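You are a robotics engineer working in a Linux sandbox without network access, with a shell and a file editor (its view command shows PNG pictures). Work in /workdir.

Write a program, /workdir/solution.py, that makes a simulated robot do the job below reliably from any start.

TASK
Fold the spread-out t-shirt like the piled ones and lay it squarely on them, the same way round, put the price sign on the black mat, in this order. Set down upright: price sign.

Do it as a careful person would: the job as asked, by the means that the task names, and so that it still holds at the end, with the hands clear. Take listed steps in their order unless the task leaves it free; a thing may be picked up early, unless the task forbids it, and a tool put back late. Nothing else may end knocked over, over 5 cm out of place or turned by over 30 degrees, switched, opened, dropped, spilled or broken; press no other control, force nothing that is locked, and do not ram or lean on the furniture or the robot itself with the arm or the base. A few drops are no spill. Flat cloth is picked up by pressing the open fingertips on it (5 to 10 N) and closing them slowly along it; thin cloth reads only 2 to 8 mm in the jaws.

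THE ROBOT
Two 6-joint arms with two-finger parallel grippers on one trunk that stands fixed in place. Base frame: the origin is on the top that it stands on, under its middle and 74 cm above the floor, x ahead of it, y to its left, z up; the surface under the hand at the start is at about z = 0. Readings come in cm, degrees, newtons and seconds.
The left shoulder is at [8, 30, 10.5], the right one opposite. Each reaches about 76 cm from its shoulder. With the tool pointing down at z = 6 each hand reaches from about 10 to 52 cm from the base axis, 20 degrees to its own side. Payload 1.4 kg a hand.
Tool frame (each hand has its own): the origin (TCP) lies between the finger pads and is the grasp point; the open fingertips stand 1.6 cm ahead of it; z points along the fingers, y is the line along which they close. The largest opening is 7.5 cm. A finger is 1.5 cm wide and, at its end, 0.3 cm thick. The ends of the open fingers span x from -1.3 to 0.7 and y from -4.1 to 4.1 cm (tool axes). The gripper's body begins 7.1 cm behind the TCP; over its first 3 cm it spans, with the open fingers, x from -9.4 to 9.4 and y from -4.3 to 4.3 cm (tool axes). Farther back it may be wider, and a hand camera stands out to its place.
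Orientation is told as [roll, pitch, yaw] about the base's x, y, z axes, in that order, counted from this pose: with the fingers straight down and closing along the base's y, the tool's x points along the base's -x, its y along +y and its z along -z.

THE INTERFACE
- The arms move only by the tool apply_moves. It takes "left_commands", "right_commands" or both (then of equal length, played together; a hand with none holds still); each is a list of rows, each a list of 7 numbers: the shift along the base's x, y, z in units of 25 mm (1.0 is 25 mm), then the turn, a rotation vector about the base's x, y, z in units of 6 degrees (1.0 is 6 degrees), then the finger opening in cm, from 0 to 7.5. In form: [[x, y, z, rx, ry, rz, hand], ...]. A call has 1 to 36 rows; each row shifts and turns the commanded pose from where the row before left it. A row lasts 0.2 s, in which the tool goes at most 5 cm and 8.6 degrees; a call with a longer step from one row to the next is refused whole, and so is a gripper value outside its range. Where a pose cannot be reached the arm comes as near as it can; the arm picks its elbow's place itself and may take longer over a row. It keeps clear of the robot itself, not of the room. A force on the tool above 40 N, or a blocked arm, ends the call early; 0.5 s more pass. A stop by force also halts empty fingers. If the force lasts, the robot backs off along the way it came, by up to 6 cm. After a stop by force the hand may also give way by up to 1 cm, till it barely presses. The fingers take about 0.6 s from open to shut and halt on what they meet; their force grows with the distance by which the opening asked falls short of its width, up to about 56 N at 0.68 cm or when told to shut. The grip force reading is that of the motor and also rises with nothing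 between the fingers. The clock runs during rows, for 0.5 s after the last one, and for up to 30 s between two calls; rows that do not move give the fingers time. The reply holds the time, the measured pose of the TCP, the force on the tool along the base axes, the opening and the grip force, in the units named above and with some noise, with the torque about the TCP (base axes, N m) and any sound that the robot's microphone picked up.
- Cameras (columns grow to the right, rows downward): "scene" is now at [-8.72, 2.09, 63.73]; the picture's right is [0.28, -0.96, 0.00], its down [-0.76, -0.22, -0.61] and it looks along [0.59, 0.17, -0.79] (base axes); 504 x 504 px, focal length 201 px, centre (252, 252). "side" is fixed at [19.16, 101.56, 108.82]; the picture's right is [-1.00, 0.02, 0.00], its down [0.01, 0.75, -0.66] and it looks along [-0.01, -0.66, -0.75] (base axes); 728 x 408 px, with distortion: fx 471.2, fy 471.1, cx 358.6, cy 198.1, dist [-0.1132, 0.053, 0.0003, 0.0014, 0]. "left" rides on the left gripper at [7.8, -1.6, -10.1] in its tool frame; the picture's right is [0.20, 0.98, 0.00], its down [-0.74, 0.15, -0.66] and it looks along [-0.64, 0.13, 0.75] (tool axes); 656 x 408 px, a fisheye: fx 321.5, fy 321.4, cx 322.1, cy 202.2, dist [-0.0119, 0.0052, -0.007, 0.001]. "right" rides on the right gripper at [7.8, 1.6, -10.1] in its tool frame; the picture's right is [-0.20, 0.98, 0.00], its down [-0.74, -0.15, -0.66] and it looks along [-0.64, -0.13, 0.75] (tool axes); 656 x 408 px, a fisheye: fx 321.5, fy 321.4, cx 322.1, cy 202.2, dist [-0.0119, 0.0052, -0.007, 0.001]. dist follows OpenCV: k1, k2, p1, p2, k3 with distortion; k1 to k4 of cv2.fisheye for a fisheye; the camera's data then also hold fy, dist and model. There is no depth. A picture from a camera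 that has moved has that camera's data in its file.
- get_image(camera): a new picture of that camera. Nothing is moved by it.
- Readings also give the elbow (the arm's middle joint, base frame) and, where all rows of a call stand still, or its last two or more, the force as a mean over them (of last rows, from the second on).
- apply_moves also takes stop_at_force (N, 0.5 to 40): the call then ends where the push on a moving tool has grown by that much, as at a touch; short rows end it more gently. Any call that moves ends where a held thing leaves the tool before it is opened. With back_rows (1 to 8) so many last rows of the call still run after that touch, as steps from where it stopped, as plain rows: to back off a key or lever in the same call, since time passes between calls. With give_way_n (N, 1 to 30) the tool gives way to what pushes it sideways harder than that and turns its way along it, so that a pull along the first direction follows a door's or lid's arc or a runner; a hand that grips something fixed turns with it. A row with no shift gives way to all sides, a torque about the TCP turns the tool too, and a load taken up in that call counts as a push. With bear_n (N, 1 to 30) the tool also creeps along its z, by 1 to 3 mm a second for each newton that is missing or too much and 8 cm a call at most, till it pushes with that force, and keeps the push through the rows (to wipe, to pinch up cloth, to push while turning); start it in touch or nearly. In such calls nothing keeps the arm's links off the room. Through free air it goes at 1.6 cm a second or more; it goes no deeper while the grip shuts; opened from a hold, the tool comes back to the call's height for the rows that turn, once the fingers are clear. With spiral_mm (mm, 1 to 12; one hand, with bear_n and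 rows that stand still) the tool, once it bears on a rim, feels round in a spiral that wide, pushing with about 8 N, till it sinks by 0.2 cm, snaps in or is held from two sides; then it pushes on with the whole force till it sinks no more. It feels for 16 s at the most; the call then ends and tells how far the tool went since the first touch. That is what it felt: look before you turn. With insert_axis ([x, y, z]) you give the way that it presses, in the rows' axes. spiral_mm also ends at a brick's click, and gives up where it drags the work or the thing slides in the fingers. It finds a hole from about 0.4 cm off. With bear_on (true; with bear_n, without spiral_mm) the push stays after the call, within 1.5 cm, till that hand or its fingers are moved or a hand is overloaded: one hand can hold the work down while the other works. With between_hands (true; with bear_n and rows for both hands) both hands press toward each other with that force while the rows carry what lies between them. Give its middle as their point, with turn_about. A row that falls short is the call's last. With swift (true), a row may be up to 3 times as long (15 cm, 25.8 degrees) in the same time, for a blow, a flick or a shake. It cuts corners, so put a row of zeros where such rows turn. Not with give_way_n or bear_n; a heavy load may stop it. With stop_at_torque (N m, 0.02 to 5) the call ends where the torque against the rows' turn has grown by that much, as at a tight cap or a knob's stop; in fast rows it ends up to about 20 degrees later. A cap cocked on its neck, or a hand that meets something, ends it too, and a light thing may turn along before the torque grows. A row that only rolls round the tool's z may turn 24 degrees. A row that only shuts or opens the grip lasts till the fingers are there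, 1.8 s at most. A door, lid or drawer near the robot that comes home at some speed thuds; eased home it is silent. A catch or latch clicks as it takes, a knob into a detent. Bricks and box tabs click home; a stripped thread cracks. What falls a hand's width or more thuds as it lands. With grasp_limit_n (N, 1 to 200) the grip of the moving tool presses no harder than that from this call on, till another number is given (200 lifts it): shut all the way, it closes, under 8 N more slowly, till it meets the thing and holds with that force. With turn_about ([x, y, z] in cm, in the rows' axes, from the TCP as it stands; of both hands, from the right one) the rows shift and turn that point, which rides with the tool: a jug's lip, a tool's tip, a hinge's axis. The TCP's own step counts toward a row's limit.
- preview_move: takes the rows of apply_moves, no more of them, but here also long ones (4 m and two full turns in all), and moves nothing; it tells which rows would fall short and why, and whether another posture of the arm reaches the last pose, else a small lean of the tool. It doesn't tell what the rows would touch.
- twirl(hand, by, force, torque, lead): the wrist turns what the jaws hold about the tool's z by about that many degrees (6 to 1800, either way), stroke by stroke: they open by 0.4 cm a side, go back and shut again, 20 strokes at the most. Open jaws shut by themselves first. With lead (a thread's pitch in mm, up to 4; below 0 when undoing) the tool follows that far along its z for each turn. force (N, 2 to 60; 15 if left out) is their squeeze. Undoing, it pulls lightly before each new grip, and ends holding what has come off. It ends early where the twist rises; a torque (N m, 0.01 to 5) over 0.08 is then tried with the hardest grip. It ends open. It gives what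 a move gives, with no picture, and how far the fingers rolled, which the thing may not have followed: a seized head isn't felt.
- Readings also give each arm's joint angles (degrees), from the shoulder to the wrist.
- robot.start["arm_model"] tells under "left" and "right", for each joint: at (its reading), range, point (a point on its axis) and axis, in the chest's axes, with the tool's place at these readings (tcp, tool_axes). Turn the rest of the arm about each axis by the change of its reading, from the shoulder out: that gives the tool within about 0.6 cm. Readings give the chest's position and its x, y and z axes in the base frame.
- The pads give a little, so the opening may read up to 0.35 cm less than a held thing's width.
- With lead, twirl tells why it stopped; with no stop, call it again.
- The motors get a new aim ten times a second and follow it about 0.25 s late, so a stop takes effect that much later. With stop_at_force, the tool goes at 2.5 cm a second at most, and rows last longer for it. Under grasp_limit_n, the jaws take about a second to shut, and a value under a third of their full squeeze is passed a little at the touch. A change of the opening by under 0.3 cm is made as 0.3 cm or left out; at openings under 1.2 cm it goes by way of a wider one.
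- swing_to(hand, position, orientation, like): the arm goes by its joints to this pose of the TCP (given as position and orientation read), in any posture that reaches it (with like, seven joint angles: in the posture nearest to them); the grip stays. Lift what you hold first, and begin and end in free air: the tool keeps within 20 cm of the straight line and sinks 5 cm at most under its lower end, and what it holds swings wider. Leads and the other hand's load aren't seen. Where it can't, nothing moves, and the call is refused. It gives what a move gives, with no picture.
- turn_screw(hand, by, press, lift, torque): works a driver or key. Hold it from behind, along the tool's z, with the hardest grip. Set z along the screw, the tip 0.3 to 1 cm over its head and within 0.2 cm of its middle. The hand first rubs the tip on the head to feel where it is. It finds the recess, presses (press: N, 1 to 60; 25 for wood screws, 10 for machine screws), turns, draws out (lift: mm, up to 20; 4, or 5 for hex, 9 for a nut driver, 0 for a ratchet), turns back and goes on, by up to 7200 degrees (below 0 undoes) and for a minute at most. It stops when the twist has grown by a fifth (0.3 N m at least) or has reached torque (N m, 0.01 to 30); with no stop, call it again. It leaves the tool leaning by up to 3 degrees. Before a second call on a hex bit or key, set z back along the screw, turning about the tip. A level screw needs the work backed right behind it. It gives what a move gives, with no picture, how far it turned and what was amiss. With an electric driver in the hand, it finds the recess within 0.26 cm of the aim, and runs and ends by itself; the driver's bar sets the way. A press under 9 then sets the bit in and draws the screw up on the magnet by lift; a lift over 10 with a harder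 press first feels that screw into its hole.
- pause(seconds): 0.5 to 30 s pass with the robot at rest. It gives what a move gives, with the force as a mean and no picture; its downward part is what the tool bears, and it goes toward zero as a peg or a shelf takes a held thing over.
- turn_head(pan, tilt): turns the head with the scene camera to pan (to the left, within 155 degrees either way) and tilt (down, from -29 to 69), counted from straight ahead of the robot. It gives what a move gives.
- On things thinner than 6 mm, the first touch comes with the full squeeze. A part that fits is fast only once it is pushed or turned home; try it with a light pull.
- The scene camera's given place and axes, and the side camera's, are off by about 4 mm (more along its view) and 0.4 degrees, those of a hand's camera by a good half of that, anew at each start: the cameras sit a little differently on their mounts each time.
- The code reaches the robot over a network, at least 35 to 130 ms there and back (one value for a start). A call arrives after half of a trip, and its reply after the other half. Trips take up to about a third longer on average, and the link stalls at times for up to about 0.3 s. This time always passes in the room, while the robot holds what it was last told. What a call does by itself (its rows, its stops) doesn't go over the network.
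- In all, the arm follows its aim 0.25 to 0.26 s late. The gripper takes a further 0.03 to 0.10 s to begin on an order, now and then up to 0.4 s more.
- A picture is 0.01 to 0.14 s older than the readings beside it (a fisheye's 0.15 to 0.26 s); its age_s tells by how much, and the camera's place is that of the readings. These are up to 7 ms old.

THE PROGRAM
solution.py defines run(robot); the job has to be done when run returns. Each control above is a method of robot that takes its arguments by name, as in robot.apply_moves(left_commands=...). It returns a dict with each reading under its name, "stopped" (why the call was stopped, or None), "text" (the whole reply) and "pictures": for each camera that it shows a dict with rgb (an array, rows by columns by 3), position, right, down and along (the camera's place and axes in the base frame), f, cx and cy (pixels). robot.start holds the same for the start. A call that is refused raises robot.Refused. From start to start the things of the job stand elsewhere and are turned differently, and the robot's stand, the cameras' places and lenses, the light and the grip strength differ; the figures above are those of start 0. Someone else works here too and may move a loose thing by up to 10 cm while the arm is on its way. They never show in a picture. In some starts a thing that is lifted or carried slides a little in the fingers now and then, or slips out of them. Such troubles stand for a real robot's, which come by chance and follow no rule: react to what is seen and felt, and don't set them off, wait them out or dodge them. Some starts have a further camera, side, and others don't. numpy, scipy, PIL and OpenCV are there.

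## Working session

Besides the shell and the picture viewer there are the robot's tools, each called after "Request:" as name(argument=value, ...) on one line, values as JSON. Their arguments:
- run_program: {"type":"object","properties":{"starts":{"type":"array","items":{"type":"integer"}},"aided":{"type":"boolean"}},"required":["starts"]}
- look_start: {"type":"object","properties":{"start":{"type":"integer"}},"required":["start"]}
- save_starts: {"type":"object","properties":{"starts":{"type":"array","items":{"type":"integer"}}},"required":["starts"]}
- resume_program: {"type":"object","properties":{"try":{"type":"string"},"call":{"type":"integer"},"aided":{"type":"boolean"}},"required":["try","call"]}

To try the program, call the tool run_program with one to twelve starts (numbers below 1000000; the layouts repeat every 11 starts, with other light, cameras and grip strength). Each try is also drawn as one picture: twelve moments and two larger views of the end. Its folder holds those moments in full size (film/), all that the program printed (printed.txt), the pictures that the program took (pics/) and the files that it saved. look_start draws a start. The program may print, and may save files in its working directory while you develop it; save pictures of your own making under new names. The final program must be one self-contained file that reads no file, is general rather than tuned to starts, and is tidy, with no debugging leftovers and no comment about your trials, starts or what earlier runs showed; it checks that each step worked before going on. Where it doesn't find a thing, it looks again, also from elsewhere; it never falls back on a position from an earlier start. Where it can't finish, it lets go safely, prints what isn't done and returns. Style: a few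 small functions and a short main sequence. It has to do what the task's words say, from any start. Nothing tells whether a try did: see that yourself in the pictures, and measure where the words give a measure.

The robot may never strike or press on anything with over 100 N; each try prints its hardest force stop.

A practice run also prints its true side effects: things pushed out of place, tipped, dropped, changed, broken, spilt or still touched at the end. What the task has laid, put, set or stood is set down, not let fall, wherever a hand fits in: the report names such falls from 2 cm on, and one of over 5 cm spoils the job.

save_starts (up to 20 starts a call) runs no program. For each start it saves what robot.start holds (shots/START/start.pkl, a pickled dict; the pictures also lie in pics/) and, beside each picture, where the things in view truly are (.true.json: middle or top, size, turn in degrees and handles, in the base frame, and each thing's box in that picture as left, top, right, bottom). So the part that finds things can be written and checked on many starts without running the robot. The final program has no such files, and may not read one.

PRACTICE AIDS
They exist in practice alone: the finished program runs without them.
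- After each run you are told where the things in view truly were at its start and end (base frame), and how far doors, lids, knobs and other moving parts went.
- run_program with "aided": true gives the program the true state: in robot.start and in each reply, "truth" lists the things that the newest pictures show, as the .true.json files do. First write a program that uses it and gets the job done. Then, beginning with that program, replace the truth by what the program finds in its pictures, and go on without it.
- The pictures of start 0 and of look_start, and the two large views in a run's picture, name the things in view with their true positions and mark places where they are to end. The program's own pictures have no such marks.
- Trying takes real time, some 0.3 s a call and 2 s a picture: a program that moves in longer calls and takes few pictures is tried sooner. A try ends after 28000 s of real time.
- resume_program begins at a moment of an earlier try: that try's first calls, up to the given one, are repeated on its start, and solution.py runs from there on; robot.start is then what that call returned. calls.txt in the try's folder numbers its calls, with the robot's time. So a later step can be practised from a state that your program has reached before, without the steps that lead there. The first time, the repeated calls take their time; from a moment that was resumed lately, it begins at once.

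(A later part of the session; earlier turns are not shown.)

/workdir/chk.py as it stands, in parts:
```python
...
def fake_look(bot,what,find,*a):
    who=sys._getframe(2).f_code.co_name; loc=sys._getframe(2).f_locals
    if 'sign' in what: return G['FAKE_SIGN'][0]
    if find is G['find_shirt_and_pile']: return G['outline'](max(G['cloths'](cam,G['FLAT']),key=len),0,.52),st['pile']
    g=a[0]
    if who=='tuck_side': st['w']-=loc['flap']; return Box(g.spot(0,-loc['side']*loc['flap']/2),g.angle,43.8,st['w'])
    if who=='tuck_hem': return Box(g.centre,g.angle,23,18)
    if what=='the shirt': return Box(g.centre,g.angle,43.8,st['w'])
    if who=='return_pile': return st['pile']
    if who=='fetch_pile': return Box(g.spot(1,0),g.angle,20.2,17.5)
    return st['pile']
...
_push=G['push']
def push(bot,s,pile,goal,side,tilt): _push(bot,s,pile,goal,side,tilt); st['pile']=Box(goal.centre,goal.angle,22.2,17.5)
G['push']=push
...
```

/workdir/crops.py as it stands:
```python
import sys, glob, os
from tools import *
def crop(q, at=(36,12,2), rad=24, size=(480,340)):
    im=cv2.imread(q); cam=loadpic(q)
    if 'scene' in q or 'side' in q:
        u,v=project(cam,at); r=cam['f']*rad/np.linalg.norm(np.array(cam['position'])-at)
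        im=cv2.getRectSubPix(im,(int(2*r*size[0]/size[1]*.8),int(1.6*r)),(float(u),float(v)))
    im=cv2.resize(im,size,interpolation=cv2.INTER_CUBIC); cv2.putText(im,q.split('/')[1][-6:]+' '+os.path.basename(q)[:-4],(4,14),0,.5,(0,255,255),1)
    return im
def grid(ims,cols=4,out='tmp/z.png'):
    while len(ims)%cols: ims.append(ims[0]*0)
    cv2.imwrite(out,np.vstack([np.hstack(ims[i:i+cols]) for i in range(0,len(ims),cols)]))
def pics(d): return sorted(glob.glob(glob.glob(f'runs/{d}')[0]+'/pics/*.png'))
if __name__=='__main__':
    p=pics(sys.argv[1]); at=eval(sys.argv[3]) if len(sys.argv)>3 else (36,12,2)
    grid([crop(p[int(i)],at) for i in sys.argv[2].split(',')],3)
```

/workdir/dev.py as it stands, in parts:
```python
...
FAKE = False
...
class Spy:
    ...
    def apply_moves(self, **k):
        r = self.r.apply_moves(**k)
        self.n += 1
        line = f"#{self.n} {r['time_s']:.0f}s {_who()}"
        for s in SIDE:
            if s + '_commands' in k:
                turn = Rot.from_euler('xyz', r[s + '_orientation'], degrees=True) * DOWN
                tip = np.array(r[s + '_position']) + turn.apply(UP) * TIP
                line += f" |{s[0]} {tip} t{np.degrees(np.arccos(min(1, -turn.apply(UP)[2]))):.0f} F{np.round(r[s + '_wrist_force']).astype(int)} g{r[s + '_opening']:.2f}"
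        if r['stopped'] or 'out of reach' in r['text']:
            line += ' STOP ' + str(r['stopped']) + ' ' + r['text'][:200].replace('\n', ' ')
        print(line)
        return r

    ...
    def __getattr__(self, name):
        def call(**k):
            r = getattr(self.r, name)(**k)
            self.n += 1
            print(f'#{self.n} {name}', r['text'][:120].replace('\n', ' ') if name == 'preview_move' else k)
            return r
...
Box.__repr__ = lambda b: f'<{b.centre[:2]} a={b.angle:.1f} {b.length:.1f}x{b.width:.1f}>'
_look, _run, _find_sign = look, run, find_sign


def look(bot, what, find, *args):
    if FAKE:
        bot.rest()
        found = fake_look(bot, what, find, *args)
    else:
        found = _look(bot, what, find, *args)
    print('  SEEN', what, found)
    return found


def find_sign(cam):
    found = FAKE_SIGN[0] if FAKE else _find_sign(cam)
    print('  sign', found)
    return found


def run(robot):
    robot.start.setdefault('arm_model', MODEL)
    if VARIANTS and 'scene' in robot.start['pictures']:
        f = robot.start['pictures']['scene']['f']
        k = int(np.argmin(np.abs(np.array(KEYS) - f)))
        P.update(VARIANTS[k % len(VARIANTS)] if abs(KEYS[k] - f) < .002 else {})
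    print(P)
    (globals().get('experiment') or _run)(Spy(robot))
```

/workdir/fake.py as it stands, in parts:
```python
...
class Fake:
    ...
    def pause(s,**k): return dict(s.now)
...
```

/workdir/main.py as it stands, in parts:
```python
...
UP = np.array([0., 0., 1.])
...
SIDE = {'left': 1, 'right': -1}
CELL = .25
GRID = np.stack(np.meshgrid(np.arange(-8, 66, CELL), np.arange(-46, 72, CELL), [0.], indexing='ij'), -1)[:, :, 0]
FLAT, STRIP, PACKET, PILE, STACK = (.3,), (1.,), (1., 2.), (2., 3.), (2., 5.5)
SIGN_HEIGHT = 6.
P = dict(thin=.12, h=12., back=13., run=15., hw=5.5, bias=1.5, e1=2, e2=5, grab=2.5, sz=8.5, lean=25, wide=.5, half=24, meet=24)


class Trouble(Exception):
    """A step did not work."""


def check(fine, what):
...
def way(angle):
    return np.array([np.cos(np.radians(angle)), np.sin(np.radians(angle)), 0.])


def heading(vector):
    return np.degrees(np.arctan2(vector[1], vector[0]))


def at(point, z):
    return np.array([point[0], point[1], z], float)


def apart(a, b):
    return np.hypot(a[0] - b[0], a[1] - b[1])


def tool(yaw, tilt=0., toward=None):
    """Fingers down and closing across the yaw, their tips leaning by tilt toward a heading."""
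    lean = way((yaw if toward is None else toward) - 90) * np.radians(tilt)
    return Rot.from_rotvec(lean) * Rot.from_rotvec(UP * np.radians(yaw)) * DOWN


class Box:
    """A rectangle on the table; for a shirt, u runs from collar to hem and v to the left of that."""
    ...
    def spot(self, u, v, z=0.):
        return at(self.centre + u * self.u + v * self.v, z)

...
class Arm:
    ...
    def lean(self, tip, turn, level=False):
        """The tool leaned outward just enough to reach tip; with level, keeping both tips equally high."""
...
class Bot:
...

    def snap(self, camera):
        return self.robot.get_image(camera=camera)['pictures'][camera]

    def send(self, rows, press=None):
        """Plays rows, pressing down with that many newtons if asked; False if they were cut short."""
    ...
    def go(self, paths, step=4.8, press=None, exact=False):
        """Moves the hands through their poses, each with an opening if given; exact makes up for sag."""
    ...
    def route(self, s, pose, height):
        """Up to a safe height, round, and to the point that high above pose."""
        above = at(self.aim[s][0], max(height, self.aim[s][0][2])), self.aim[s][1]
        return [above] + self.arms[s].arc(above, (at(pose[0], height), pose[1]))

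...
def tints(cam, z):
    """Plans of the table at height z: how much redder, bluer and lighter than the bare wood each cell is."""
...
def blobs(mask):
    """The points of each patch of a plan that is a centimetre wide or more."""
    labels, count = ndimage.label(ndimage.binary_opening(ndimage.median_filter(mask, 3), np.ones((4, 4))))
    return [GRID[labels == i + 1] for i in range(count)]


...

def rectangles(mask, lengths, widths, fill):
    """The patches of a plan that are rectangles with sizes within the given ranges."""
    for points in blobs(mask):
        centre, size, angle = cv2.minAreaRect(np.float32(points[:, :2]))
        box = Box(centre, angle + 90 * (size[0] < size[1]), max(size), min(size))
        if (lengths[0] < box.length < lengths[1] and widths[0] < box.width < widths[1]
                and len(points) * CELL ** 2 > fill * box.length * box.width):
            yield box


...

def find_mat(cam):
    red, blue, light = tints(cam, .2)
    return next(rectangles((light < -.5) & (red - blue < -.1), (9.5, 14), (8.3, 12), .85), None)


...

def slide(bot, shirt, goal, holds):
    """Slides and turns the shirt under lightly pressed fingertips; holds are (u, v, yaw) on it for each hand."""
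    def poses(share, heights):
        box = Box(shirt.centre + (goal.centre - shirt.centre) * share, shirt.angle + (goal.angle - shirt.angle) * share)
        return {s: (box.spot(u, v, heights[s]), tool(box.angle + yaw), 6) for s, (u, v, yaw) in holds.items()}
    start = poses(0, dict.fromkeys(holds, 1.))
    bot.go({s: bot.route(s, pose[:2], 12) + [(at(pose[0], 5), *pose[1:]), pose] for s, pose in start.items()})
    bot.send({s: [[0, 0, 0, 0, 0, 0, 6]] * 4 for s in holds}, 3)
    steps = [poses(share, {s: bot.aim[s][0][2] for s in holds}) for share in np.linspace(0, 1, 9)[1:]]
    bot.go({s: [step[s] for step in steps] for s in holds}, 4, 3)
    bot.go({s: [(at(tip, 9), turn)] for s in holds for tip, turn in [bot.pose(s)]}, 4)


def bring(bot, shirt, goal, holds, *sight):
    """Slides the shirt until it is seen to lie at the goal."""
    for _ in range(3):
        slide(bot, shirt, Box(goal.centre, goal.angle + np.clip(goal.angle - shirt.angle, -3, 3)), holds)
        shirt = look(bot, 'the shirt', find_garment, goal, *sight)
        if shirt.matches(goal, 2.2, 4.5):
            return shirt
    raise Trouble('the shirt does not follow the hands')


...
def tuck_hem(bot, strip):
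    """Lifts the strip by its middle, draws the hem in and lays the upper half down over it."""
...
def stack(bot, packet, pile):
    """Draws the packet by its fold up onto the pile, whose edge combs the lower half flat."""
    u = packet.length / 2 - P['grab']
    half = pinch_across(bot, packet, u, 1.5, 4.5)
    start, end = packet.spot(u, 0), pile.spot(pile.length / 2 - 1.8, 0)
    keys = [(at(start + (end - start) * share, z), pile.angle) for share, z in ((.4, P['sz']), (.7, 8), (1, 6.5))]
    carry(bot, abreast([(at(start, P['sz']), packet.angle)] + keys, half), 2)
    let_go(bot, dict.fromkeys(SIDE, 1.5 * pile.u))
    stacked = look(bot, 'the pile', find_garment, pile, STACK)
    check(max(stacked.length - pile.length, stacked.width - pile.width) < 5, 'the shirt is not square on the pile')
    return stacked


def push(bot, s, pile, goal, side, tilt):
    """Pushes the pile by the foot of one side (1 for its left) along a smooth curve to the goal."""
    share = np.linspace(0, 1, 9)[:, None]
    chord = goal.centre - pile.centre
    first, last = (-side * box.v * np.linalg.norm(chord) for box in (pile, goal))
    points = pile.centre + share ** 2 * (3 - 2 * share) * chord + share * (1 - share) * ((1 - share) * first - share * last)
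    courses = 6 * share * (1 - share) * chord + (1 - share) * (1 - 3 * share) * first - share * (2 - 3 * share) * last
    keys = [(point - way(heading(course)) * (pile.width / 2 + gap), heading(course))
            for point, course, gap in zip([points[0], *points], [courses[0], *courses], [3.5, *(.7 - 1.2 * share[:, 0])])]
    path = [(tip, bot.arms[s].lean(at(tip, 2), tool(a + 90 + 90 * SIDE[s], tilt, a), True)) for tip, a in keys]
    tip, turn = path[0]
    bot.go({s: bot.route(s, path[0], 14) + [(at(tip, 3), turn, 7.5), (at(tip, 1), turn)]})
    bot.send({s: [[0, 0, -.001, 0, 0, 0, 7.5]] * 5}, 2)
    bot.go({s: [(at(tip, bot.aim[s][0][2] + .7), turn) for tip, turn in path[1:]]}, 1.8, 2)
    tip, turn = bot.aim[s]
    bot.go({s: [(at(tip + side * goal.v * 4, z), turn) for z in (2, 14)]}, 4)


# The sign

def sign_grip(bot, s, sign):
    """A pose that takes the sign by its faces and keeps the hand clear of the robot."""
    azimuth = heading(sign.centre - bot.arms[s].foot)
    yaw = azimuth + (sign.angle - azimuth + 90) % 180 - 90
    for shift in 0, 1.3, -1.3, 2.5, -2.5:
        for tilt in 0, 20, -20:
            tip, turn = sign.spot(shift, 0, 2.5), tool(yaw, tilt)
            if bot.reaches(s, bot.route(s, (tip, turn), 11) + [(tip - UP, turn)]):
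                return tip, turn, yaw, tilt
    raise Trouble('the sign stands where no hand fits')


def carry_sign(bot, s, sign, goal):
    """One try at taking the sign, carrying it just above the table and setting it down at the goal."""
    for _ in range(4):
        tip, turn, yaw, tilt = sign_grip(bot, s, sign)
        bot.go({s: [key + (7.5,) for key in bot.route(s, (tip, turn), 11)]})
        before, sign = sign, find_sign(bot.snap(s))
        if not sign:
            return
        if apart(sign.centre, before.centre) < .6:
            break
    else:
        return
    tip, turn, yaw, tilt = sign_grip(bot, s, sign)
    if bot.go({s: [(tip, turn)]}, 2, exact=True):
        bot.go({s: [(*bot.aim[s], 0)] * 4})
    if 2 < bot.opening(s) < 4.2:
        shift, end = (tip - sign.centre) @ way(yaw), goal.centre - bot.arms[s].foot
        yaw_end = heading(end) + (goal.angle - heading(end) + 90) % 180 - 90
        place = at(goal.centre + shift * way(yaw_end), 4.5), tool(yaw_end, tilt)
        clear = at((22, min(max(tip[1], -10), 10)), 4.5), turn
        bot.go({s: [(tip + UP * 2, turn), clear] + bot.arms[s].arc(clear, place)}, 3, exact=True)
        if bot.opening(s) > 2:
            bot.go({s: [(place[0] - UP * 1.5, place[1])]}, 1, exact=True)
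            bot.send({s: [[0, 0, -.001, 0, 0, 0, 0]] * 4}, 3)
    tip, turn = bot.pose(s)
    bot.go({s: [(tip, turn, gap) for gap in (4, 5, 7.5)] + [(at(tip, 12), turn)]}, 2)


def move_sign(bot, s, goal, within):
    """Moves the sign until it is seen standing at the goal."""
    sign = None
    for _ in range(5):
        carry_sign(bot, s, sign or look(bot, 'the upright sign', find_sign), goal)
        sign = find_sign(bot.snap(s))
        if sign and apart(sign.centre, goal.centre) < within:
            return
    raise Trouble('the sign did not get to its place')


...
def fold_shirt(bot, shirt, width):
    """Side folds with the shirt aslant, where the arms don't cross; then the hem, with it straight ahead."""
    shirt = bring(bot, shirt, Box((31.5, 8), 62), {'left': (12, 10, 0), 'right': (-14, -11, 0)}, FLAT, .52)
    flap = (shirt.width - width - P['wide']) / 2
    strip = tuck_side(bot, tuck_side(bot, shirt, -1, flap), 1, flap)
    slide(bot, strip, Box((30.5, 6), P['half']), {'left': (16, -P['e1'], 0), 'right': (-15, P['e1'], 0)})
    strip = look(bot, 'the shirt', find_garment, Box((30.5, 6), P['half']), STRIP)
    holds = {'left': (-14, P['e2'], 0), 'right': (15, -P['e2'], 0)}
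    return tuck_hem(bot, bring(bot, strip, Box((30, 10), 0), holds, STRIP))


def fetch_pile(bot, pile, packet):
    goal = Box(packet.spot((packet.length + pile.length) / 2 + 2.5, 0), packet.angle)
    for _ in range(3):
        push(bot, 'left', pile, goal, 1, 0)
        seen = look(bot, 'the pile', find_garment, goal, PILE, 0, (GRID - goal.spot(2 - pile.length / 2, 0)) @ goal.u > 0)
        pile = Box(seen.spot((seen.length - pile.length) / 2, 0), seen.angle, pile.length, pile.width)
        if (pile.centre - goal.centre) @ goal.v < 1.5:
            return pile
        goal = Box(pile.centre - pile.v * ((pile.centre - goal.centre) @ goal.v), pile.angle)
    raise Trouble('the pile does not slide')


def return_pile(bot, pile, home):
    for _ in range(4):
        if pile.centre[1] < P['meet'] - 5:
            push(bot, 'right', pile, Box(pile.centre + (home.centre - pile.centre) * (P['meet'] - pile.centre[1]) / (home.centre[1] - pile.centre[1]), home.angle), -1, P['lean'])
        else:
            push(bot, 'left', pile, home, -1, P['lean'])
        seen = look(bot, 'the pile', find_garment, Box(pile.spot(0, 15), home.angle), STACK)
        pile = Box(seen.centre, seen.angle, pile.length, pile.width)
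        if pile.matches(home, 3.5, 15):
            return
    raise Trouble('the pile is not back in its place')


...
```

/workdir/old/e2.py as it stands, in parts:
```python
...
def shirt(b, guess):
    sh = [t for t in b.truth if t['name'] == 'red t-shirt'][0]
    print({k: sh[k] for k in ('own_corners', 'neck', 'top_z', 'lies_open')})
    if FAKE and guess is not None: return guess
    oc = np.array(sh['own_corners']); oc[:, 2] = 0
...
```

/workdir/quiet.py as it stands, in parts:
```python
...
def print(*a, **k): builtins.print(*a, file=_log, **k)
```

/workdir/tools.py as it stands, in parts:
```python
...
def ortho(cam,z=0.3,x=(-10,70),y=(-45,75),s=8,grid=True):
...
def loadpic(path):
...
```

View /workdir/tmp/z.png

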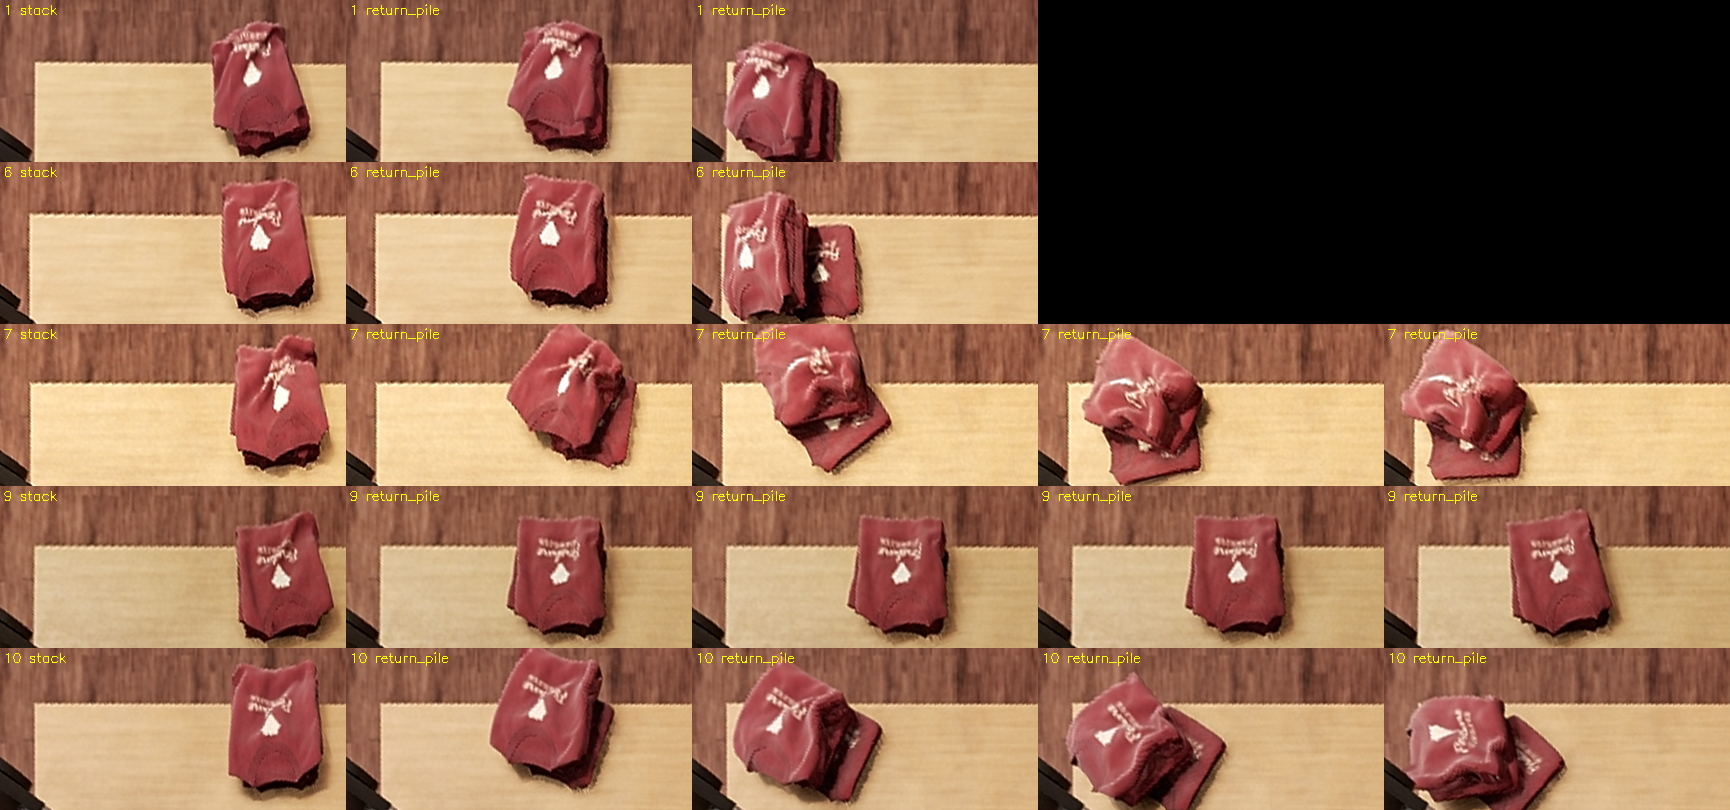

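```bash
cd /workdir && python3 - <<'EOF'
s=open('main.py').read()
def rep(a,b):
    global s
    assert s.count(a)>=1,a
    s=s.replace(a,b)
def block(a,b,new):
    global s
    i=s.index(a); j=s.index(b,i); s=s[:i]+new+s[j:]
block("def push(bot","# The sign",'''def push(bot, s, pile, goal, side, tilt):
    """Pushes the pile by the foot of one side (1 for its left) along a smooth curve to the goal."""
    chord = goal.centre - pile.centre
    share = np.linspace(0, 1, int(np.linalg.norm(chord) / P['seg']) + 2)[:, None]
    first, last = (-side * box.v * np.linalg.norm(chord) for box in (pile, goal))
    points = pile.centre + share ** 2 * (3 - 2 * share) * chord + share * (1 - share) * ((1 - share) * first - share * last)
    courses = 6 * share * (1 - share) * chord + (1 - share) * (1 - 3 * share) * first - share * (2 - 3 * share) * last
    keys = [(points[0], courses[0], gap) for gap in (5.5, 3.5)] + [(*key, 1.4) for key in zip(points, courses)]
    path = []
    for point, course, gap in keys:
        tip, angle = at(point - way(heading(course)) * (pile.width / 2 + gap), P['pz']), heading(course)
        path.append((tip, bot.arms[s].lean(tip + UP, tool(angle + 90 + 90 * SIDE[s], tilt, angle), True)))
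    tip, turn = path[0]
    bot.go({s: bot.route(s, path[0], 14) + [(at(tip, 3), turn, 7.5)]})
    for pose in path:
        if not bot.go({s: [pose]}, 2, exact=True) and bot.now['stopped']:
            break
    tip, turn = bot.aim[s]
    bot.go({s: [(at(tip + side * goal.v * 4, z), turn) for z in (3, 14)]}, 4)


''')
block("def slide(bot","def bring(",'''def slide(bot, shirt, goal, holds, stretch=0.):
    """Slides and turns the shirt under lightly pressed fingertips; holds are (u, v, yaw, tilt) on it for each hand."""
    def poses(share, heights):
        box = Box(shirt.centre + (goal.centre - shirt.centre) * share, shirt.angle + (goal.angle - shirt.angle) * share)
        return {s: (box.spot(u + np.sign(u) * stretch * share ** .5, v, heights[s]), tool(box.angle + yaw, tilt), 6)
                for s, (u, v, yaw, tilt) in holds.items()}
    start = poses(0, dict.fromkeys(holds, 1.))
    bot.go({s: bot.route(s, pose[:2], 12) + [(at(pose[0], 5), *pose[1:]), pose] for s, pose in start.items()})
    bot.send({s: [[0, 0, 0, 0, 0, 0, 6]] * 4 for s in holds}, P['sf'])
    steps = [poses(share, {s: bot.aim[s][0][2] for s in holds}) for share in np.linspace(0, 1, 9)[1:]]
    bot.go({s: [step[s] for step in steps] for s in holds}, P['sv'], P['sf'])
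    bot.go({s: [(at(tip, 9), turn)] for s in holds for tip, turn in [bot.pose(s)]}, 4)


''')
rep("np.clip(goal.angle - shirt.angle, -3, 3)), holds)","np.clip(goal.angle - shirt.angle, -3, 3)), holds, P['stretch'])")
rep("{'left': (12, 10, 0), 'right': (-14, -11, 0)}","{'left': (12, 10, 0, 0), 'right': (-14, -11, 0, 0)}")
block("    slide(bot, strip, Box((30.5, 6), P['half'])","def fetch_pile",'''    holds = {'left': (P['lu'], -P['e1'], 0, 0), 'right': (-P['ru'], P['e2'], 90, P['rt'])}
    return tuck_hem(bot, bring(bot, strip, Box((P['sx'], 10), P['sa']), holds, STRIP))


''')
block("P = dict(","\n\n\nclass Trouble","""P = dict(thin=.12, h=12., back=13., run=12.5, hw=5.5, bias=1.5, grab=2.5, sz=8.5, wide=.5, meet=23, gap=2.,
         seg=4., pz=1.2, rlean=25, llean=15, sf=3, sv=4, stretch=1., lu=16, ru=14, e1=0, e2=0, rt=25, sx=28.5, sa=0)""")
rep("home.angle), -1, P['lean'])","home.angle), -1, P['rlean'])")
rep("home, -1, P['lean'])","home, -1, P['llean'])")
rep("/ 2 + 2.5, 0), packet.angle)","/ 2 + P['gap'], 0), packet.angle)")
rep("pile.spot(pile.length / 2 - 1.8, 0)","pile.spot(pile.length / 2 - .8, 0)")
# sign: hand camera
block("def find_sign(cam):","def find_mat(cam):",'''def find_sign(cam):
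    """The sign's brown top face: of all such patches, the one that is darker than a shadow and stands in the open."""
    def likeness(sign):
        distance = np.linalg.norm(GRID - sign.centre, axis=2)
        return np.mean(light[distance < 8] > -.3) + np.mean((3 * (red + blue) - light)[distance < 1.2] > 1.15)
    red, blue, light = tints(cam, SIGN_HEIGHT)
    brown = (abs(light + .87) < .38) & (abs(red + blue - .25) < .15) & (red - blue > -.06)
    return max((sign for sign in rectangles(brown, (6.8, 9.4), (2.3, 4.4), .7) if likeness(sign) > .9),
               key=likeness, default=None)


def find_sign_below(cam, guess):
    """The sign from a hand that hovers near it and shades it."""
    red, blue, light = tints(cam, SIGN_HEIGHT)
    brown = (light < -.35) & (red + blue > .1) & ((red + blue < .5) | (light < -1.2)) & (red - blue > -.06)
    return next((sign for sign in rectangles(brown, (6.5, 11), (2.3, 4.6), .7) if apart(sign.centre, guess.centre) < 12), None)


''')
rep("bot.route(s, (tip, turn), 11)]})\n        before, sign = sign, find_sign(bot.snap(s))","bot.route(s, (tip, turn), 14)]})\n        before, sign = sign, find_sign_below(bot.snap(s), sign)")
rep("bot.route(s, (tip, turn), 11) + [(tip - UP, turn)]","bot.route(s, (tip, turn), 14) + [(tip - UP, turn)]")
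rep("[(at(tip, 12), turn)]}, 2)","[(at(tip, 14), turn)]}, 2)")
rep("        sign = find_sign(bot.snap(s))\n","        sign = find_sign_below(bot.snap(s), goal)\n")
open('main.py','w').write(s)
s=open('dev.py').read()
rep("_look, _run, _find_sign = look, run, find_sign","_look, _run, _find_sign, _find_below = look, run, find_sign, find_sign_below")
rep('''def find_sign(cam):
    found = FAKE_SIGN[0] if FAKE else _find_sign(cam)''','''def find_sign_below(cam, guess):
    found = FAKE_SIGN[0] if FAKE else _find_below(cam, guess)''')
rep('''line += f" |{s[0]} {tip} t{''','''line += f" |{s[0]} {tip} k{np.degrees(np.arcsin(turn.apply([0, 1, 0])[2])):.0f} t{''')
open('dev.py','w').write(s)
s=open('chk.py').read()
rep("if who=='tuck_hem': return Box(g.centre,g.angle,23,18)","if who=='tuck_hem': return Box(g.spot(.5,0),g.angle,23,18)")
open('chk.py','w').write(s)
EOF
python3 chk.py 3 "{}" v 2>&1 | grep -E "slide|tuck_hem|push|stack|<<" | grep -v "rest" | cut -c1-150 | sed 's/F\[[^]]*\]//g' | sed -n '5,80p'
cat > tmp/hs2.py <<'EOF'
import sys,glob,json,time; sys.path.insert(0,'/workdir')
from main import *
from tools import loadpic,start,ortho
np.set_printoptions(precision=1,suppress=True,linewidth=200)
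for s in (0,1,2,4,6,8,11):
    for f in glob.glob(f'shots/{s}/pics/*.true.json'):
        for t in json.load(open(f))['things']:
            if t['name']=='price sign': T=t
    ps=sorted(glob.glob(f'runs/023_start{s}/pics/*right.png'))
    p=[q for q in ps if not q.split('/')[-1].startswith('000')][0]
    b=find_sign_below(loadpic(p),Box(T['centre'],0))
    print(s,b and (b.centre[:2]-T['centre'][:2],round((b.angle-T['yaw']+90)%180-90),round(b.length,1),round(b.width,1)))
EOF
python3 tmp/hs2.py; grep -v "    T" runs/023_start4/log.txt | cut -c1-150 | sed -n 8,14p
```

```text
#24 66s slide<bring |l [39.  22.1  2. ] k-0 t0  g6.00 |r [24.9 -4.4  2. ] k-0 t25  g6.00
#25 68s slide<bring |l [39.  22.1  2. ] k-0 t0  g6.00 |r [24.9 -4.4  2. ] k-0 t25  g6.00
 8 rows err 0.0 right 7 | arms 3.6 upper motor 7 | self 6.1 cam mastfoot right 7 | low 5.9 << #26 70s slide<bring |l [45.5  9.1  2. ] k0 t0  g
#26 70s slide<bring |l [45.5  9.1  2. ] k0 t0  g6.00 |r [13.5 10.8  2. ] k-0 t25  g6.00
#27 71s slide<bring |l [45.5  9.1 10. ] k-3 t7  g6.00 |r [13.5 10.8 10. ] k-0 t25  g6.00
#29 81s pinch<pinch_across<tuck_hem |l [30.  17.1 13. ] k0 t32  g6.00 |r [30.   2.9 13. ] k0 t18  g6.00
#30 82s pinch<pinch_across<tuck_hem |l [30.  17.1  4.5] k0 t32  g5.50 |r [30.   2.9  4.5] k0 t18  g5.50
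#31 83s pinch<pinch_across<tuck_hem |l [30.  17.1  0.8] k0 t32  g5.50 |r [30.   2.9  0.8] k0 t18  g5.50
#32 87s pinch<pinch_across<tuck_hem |l [30.  17.1  0.8] k0 t32  g0.30 |r [30.   2.9  0.8] k0 t18  g0.30
#33 89s tuck_hem |l [17.  17.7 13. ] k0 t32  g0.30 |r [17.   2.3 13. ] k0 t18  g0.30
#34 91s tuck_hem |l [29.5 17.7  4. ] k0 t32  g0.30 |r [29.5  2.3  4. ] k0 t18  g0.30
#35 93s let_go<tuck_hem |l [31.  17.7 12. ] k0 t32  g2.50 |r [31.   2.3 12. ] k0 t18  g2.50
#38 102s push<fetch_pile |l [43.4 66.7  4. ] k-1 t21  g7.50
#39 103s push<fetch_pile |l [43.4 66.7  1.2] k0 t20  g7.50
#40 104s push<fetch_pile |l [43.4 64.7  1.2] k0 t16  g7.50
#41 104s push<fetch_pile |l [43.4 62.6  1.2] k0 t11  g7.50
#42 105s push<fetch_pile |l [43.5 58.8  1.2] k-2 t2  g7.50
#43 106s push<fetch_pile |l [43.6 54.9  1.2] k-0 t0  g7.50
#44 107s push<fetch_pile |l [43.7 51.1  1.2] k-0 t0  g7.50
#45 108s push<fetch_pile |l [43.7 47.2  1.2] k0 t0  g7.50
#46 109s push<fetch_pile |l [43.7 43.3  1.2] k0 t0  g7.50
#47 110s push<fetch_pile |l [43.7 39.5  1.2] k0 t0  g7.50
#48 111s push<fetch_pile |l [43.7 35.6  1.2] k0 t0  g7.50
#49 112s push<fetch_pile |l [43.7 31.7  1.2] k0 t0  g7.50
#50 113s push<fetch_pile |l [43.7 27.9  1.2] k0 t0  g7.50
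#51 114s push<fetch_pile |l [43.6 24.   1.2] k0 t0  g7.50
#52 115s push<fetch_pile |l [43.6 20.1  1.2] k0 t0  g7.50
#53 117s push<fetch_pile |l [43.6 24.1 15. ] k-3 t3  g7.50
#55 125s pinch<pinch_across<stack |l [28.  17.1 13. ] k0 t32  g7.50 |r [28.   2.9 13. ] k0 t18  g2.50
#56 126s pinch<pinch_across<stack |l [28.  17.1  6. ] k0 t32  g4.50 |r [28.   2.9  6. ] k0 t18  g4.50
#57 127s pinch<pinch_across<stack |l [28.  17.1  2.3] k0 t32  g4.50 |r [28.   2.9  2.3] k0 t18  g4.50
#58 130s pinch<pinch_across<stack |l [28.  17.1  2.3] k0 t32  g0.30 |r [28.   2.9  2.3] k0 t18  g0.30
#59 135s stack |l [53.9 17.7  7.5] k0 t32  g0.30 |r [53.9  2.3  7.5] k-13 t31  g0.30
#60 136s let_go<stack |l [55.4 17.7 15.5] k10 t36  g2.50 |r [55.4  2.3 15.5] k-21 t40  g2.50
#62 147s push<return_pile |r [43.6 -4.3  4. ] k-0 t25  g7.50
#63 148s push<return_pile |r [43.6 -4.3  1.2] k-0 t25  g7.50
#64 149s push<return_pile |r [43.6 -2.2  1.2] k-0 t25  g7.50
#65 150s push<return_pile |r [43.6 -0.2  1.2] k-0 t25  g7.50
#66 151s push<return_pile |r [43.6  3.1  1.2] k-0 t25  g7.50
#67 152s push<return_pile |r [43.6  6.4  1.2] k-0 t25  g7.50
#68 153s push<return_pile |r [43.7  9.6  1.2] k-0 t26  g7.50
#69 154s push<return_pile |r [43.8 12.9  1.2] k-0 t33  g7.50
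#70 155s push<return_pile |r [43.8  8.9 15. ] k-4 t37  g7.50
#72 166s push<return_pile |l [43.8  8.8  4. ] k3 t13  g7.50
#73 167s push<return_pile |l [43.8  8.8  1.2] k3 t14  g7.50
#74 168s push<return_pile |l [43.8 10.8  1.2] k1 t15  g7.50
#75 169s push<return_pile |l [43.8 12.9  1.2] k-0 t15  g7.50
#76 170s push<return_pile |l [43.6 16.5  1.2] k-0 t15  g7.50
#77 171s push<return_pile |l [43.5 20.2  1.2] k0 t15  g7.50
#78 172s push<return_pile |l [43.5 23.9  1.2] k0 t15  g7.50
#79 173s push<return_pile |l [43.5 27.6  1.2] k0 t15  g7.50
#80 174s push<return_pile |l [43.6 31.3  1.2] k0 t15  g7.50
#81 175s push<return_pile |l [43.6 35.   1.2] k0 t15  g7.50
#82 176s push<return_pile |l [43.7 38.7  1.2] k-0 t15  g7.50
#83 177s push<return_pile |l [43.8 42.4  1.2] k-0 t15  g7.50
#84 178s push<return_pile |l [43.8 38.4 15. ] k1 t15  g7.50
 7 rows err 0.0 right 6 | arms 27.3 upper motor 6 | self 1.5 motor mast right 6 | low 11.2 << #92 192s carry_sign<move_sign |r [  1.6 -13.    2.5] k-0
 17 rows err 0.0 right 16 | arms 26.5 upper cam 16 | self 2.2 motor mast right 0 | low 13.2 << #94 197s carry_sign<move_sign |r [26.   2.   4.5] k-0 t
0 (array([0.2, 1.1]), 2, 7.7, 3.1)
1 None
2 None
4 None
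6 (array([-1.3,  1. ]), 2, 8.4, 4.4)
8 (array([-0.8,  1.6]), -2, 8.1, 3.0)
11 (array([0.3, 0.7]), 4, 6.9, 3.0)
  sign <[ 7.7 -9.7] a=47.3 8.1x3.2>
  SEEN the upright sign <[ 7.7 -9.7] a=47.3 8.1x3.2>
#5 preview_move every row is in reach
#6 8s carry_sign<move_sign |r [ 7.6 -9.6 11. ] t1 F[1 3 2] g7.49
#7 pic right
  sign <[ 5.2 -5.3] a=45.0 8.0x2.5>
#8 preview_move right hand would fall short: row 5 (row 5: the arm would meet the robot's body; short by 7.5 cm and 0.0 degrees; no clea
```

```bash
cd /workdir && cat > tmp/hs3.py <<'EOF'
import sys,glob,json,time; sys.path.insert(0,'/workdir')
from main import *
from tools import loadpic,start,ortho
from crops import grid
ims=[];ms=[]
for s in (0,1,2,4,6,8,11):
    for f in glob.glob(f'shots/{s}/pics/*.true.json'):
        for t in json.load(open(f))['things']:
            if t['name']=='price sign': c=t['centre']
    p=[q for q in sorted(glob.glob(f'runs/023_start{s}/pics/*right.png')) if not q.split('/')[-1].startswith('000')][0]
    cam=loadpic(p); print(s,cam.get('age_s'),end='; ')
    red, blue, light = tints(cam, SIGN_HEIGHT)
    m=(light < -.35) & (red + blue > .1) & ((red + blue < .5) | (light < -1.2)) & (red - blue > -.06)
    i,j=int((c[0]+8)/CELL),int((c[1]+46)/CELL)
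    def cut(q): return np.pad(np.nan_to_num(q),40)[i+0:i+80,j+0:j+80][::-1,::-1]
    col=[ortho(cam,z=6,x=(c[0]-10,c[0]+10),y=(c[1]-10,c[1]+10),s=10,grid=False)]
    for q in (m*1.,(red+blue+.2)/.9,(red-blue+.4)/.8):
        col.append(cv2.resize(cv2.applyColorMap(np.uint8(np.clip(cut(q),0,1)*255),cv2.COLORMAP_TURBO),(200,200),interpolation=0))
    ims.append(np.vstack(col))
grid(ims,7)
EOF
python3 tmp/hs3.py
```

```text
0 0.223; 1 0.239; 2 0.232; 4 0.162; 6 0.214; 8 0.233; 11 0.229; 
```

View /workdir/tmp/z.png

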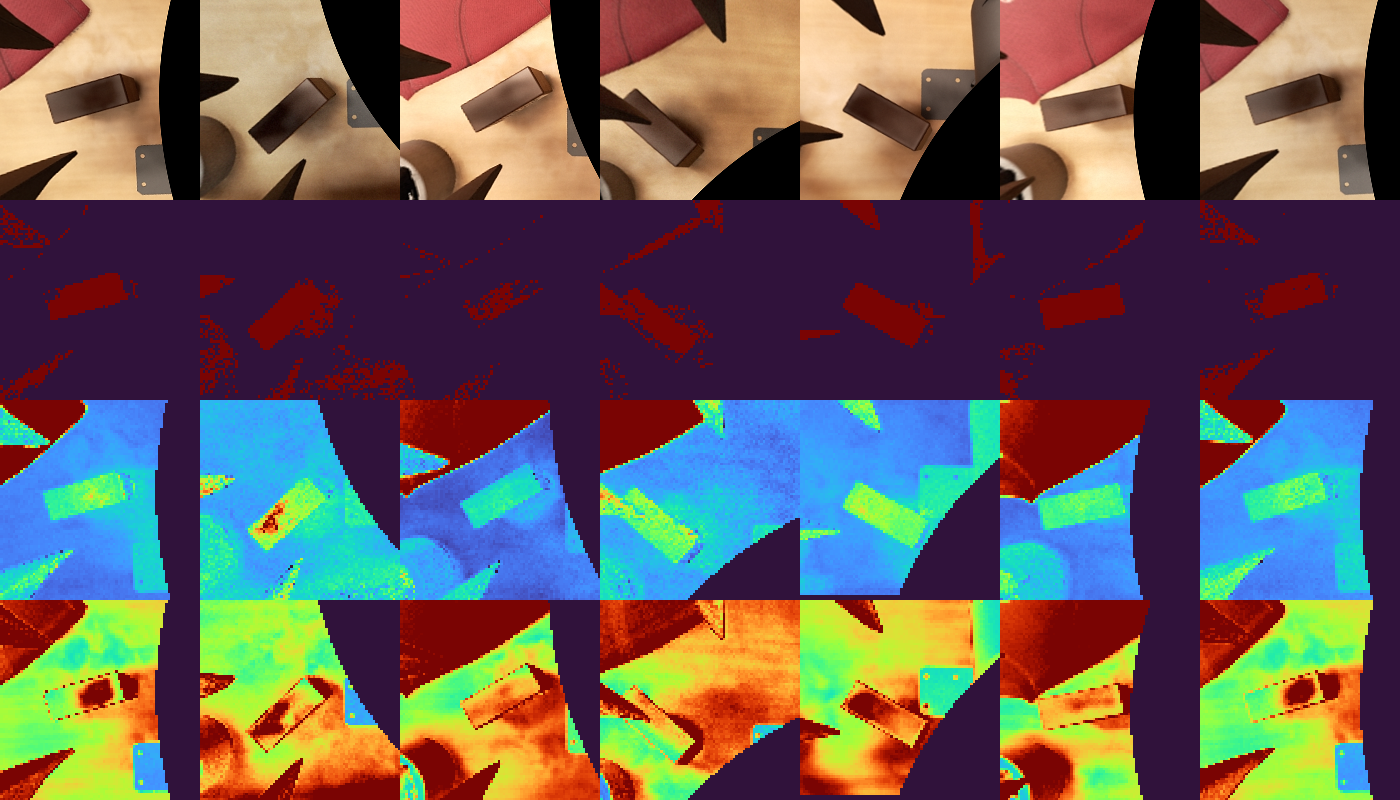

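```bash
cd /workdir && python3 - <<'EOF'
s=open('main.py').read()
def rep(a,b):
    global s
    assert s.count(a)>=1,a
    s=s.replace(a,b)
def block(a,b,new):
    global s
    i=s.index(a); j=s.index(b,i); s=s[:i]+new+s[j:]
block("def rectangles(","def look(bot",'''def find_sign(cam, guess=None):
    """The sign's top: of the brown rectangles of its size, near the guess if any, the one with the sharpest edges."""
    def mean(plan, kernel):
        return cv2.filter2D(np.float32(plan), -1, kernel / kernel.sum())
    red, blue, light = plans = np.nan_to_num(tints(cam, SIGN_HEIGHT))
    brown = (light < -.3) & (red + blue > .03) & ((red + blue < .55) | (light < -1.2)) & (red - blue > -.1)
    region = np.linalg.norm(GRID - guess.centre, axis=2) < 12 if guess else (light > -1.25) & (GRID[..., 0] < 55)
    slopes, patch = np.array(np.gradient(plans, axis=(1, 2))), GRID[:41, :41] - GRID[20, 20]
    best, sign = P['sb'], None
    for angle in range(0, 180, 3):
        u, v = way(angle), way(angle + 90)
        score = region * mean(brown, (abs(patch @ u) < 3.6) & (abs(patch @ v) < 1.2)) ** 3
        for across, along, half, span in (u, v, 4, 1.6), (v, u, 1.6, 4):
            edges = np.minimum(abs(np.tensordot(across[:2], slopes, 1)).sum(0) / .2, 1)
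            for side in half, -half:
                score *= mean(edges, (abs(patch @ across - side) < CELL) & (abs(patch @ along) < span)) ** (span / 4)
        if score.max() > best:
            best, sign = score.max(), Box(GRID.reshape(-1, 3)[score.argmax()], angle)
    P['score'] = best
    return sign


def find_mat(cam):
    red, blue, light = tints(cam, .2)
    for points in blobs((light < -.5) & (red - blue < -.1)):
        centre, size, angle = cv2.minAreaRect(np.float32(points[:, :2]))
        if 8.3 < min(size) and max(size) < 14 and len(points) * CELL ** 2 > .85 * size[0] * size[1]:
            return Box(centre, angle + 90 * (size[0] < size[1]))


''')
rep("find_sign_below(","find_sign(")
rep("P = dict(","P = dict(sb=.0, ")
rep("""    def snap(self, camera):
""","""    def snap(self, camera):
        self.now = self.robot.pause(seconds=.5)
""")
open('main.py','w').write(s)
s=open('dev.py').read()
rep("_look, _run, _find_sign, _find_below = look, run, find_sign, find_sign_below","_look, _run, _find_sign = look, run, find_sign")
rep('''def find_sign_below(cam, guess):
    found = FAKE_SIGN[0] if FAKE else _find_below(cam, guess)
    print('  sign', found)''','''def find_sign(cam, guess=None):
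    found = FAKE_SIGN[0] if FAKE else _find_sign(cam, guess)
    print('  sign', found, '%.2f' % P.get('score', 0))''')
rep("            print(f'#{self.n} {name}',","            if name != 'pause':\n                print(f'#{self.n} {name}',")
open('dev.py','w').write(s)
EOF
cat > tmp/sg7.py <<'EOF'
import sys,glob,json,time; sys.path.insert(0,'/workdir')
from main import *
from tools import loadpic,start,ortho
np.set_printoptions(precision=2,suppress=True,linewidth=200)
def truth(s):
    for f in glob.glob(f'shots/{s}/pics/*.true.json'):
        for t in json.load(open(f))['things']:
            if t['name']=='price sign': return Box(t['centre'],t['yaw'])
for s in (0,1,2,4,6,8,11):
    p=[q for q in sorted(glob.glob(f'runs/023_start{s}/pics/*right.png')) if not q.split('/')[-1].startswith('000')][0]
    T=truth(s); cam=loadpic(p); t0=time.time(); b=find_sign(cam,T); sc=P['score']
    find_sign(cam,Box(T.centre+(14,8,0),0))
    print(s,b.centre[:2]-T.centre[:2],(b.angle-T.angle+90)%180-90,'%.2f fp %.2f'%(sc,P['score']),'%.1fs'%(time.time()-t0))
items=[(s,start(s)['pictures']['scene']) for s in range(60)]
for d in sorted(glob.glob('runs/023_start*')):
    items.append((int(d.split('start')[1]),loadpic(sorted(glob.glob(d+'/pics/*scene.png'))[1])))
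S=[]
import main
for s,cam in items:
    T=truth(s); b=find_sign(cam); sc=P['score']
    if apart(b.centre,T.centre)>1.5: print('bad',s,b.centre,sc); continue
    from tools import project as pj
    u,v=pj(cam,at(T.centre,3)); cam=dict(cam); cam['rgb']=cam['rgb'].copy(); cv2.circle(cam['rgb'],(int(u),int(v)),20,(200,160,110),-1)
    find_sign(cam)
    S.append([*(b.centre-T.centre)[:2],(b.angle-T.angle+90)%180-90,sc,P['score']])
S=np.array(S); print(len(S),S.mean(0),S.std(0),S.min(0),S.max(0),np.sort(S[:,3])[:5],np.sort(S[:,4])[-8:],sep='\n')
EOF
python3 tmp/sg7.py
```

```text
/workdir/main.py:273: RuntimeWarning: invalid value encountered in power
  score *= mean(edges, (abs(patch @ across - side) < CELL) & (abs(patch @ along) < span)) ** (span / 4)
Traceback (most recent call last):
  File "/workdir/tmp/sg7.py", line 13, in <module>
    print(s,b.centre[:2]-T.centre[:2],(b.angle-T.angle+90)%180-90,'%.2f fp %.2f'%(sc,P['score']),'%.1fs'%(time.time()-t0))
            ^^^^^^^^
AttributeError: 'NoneType' object has no attribute 'centre'
```

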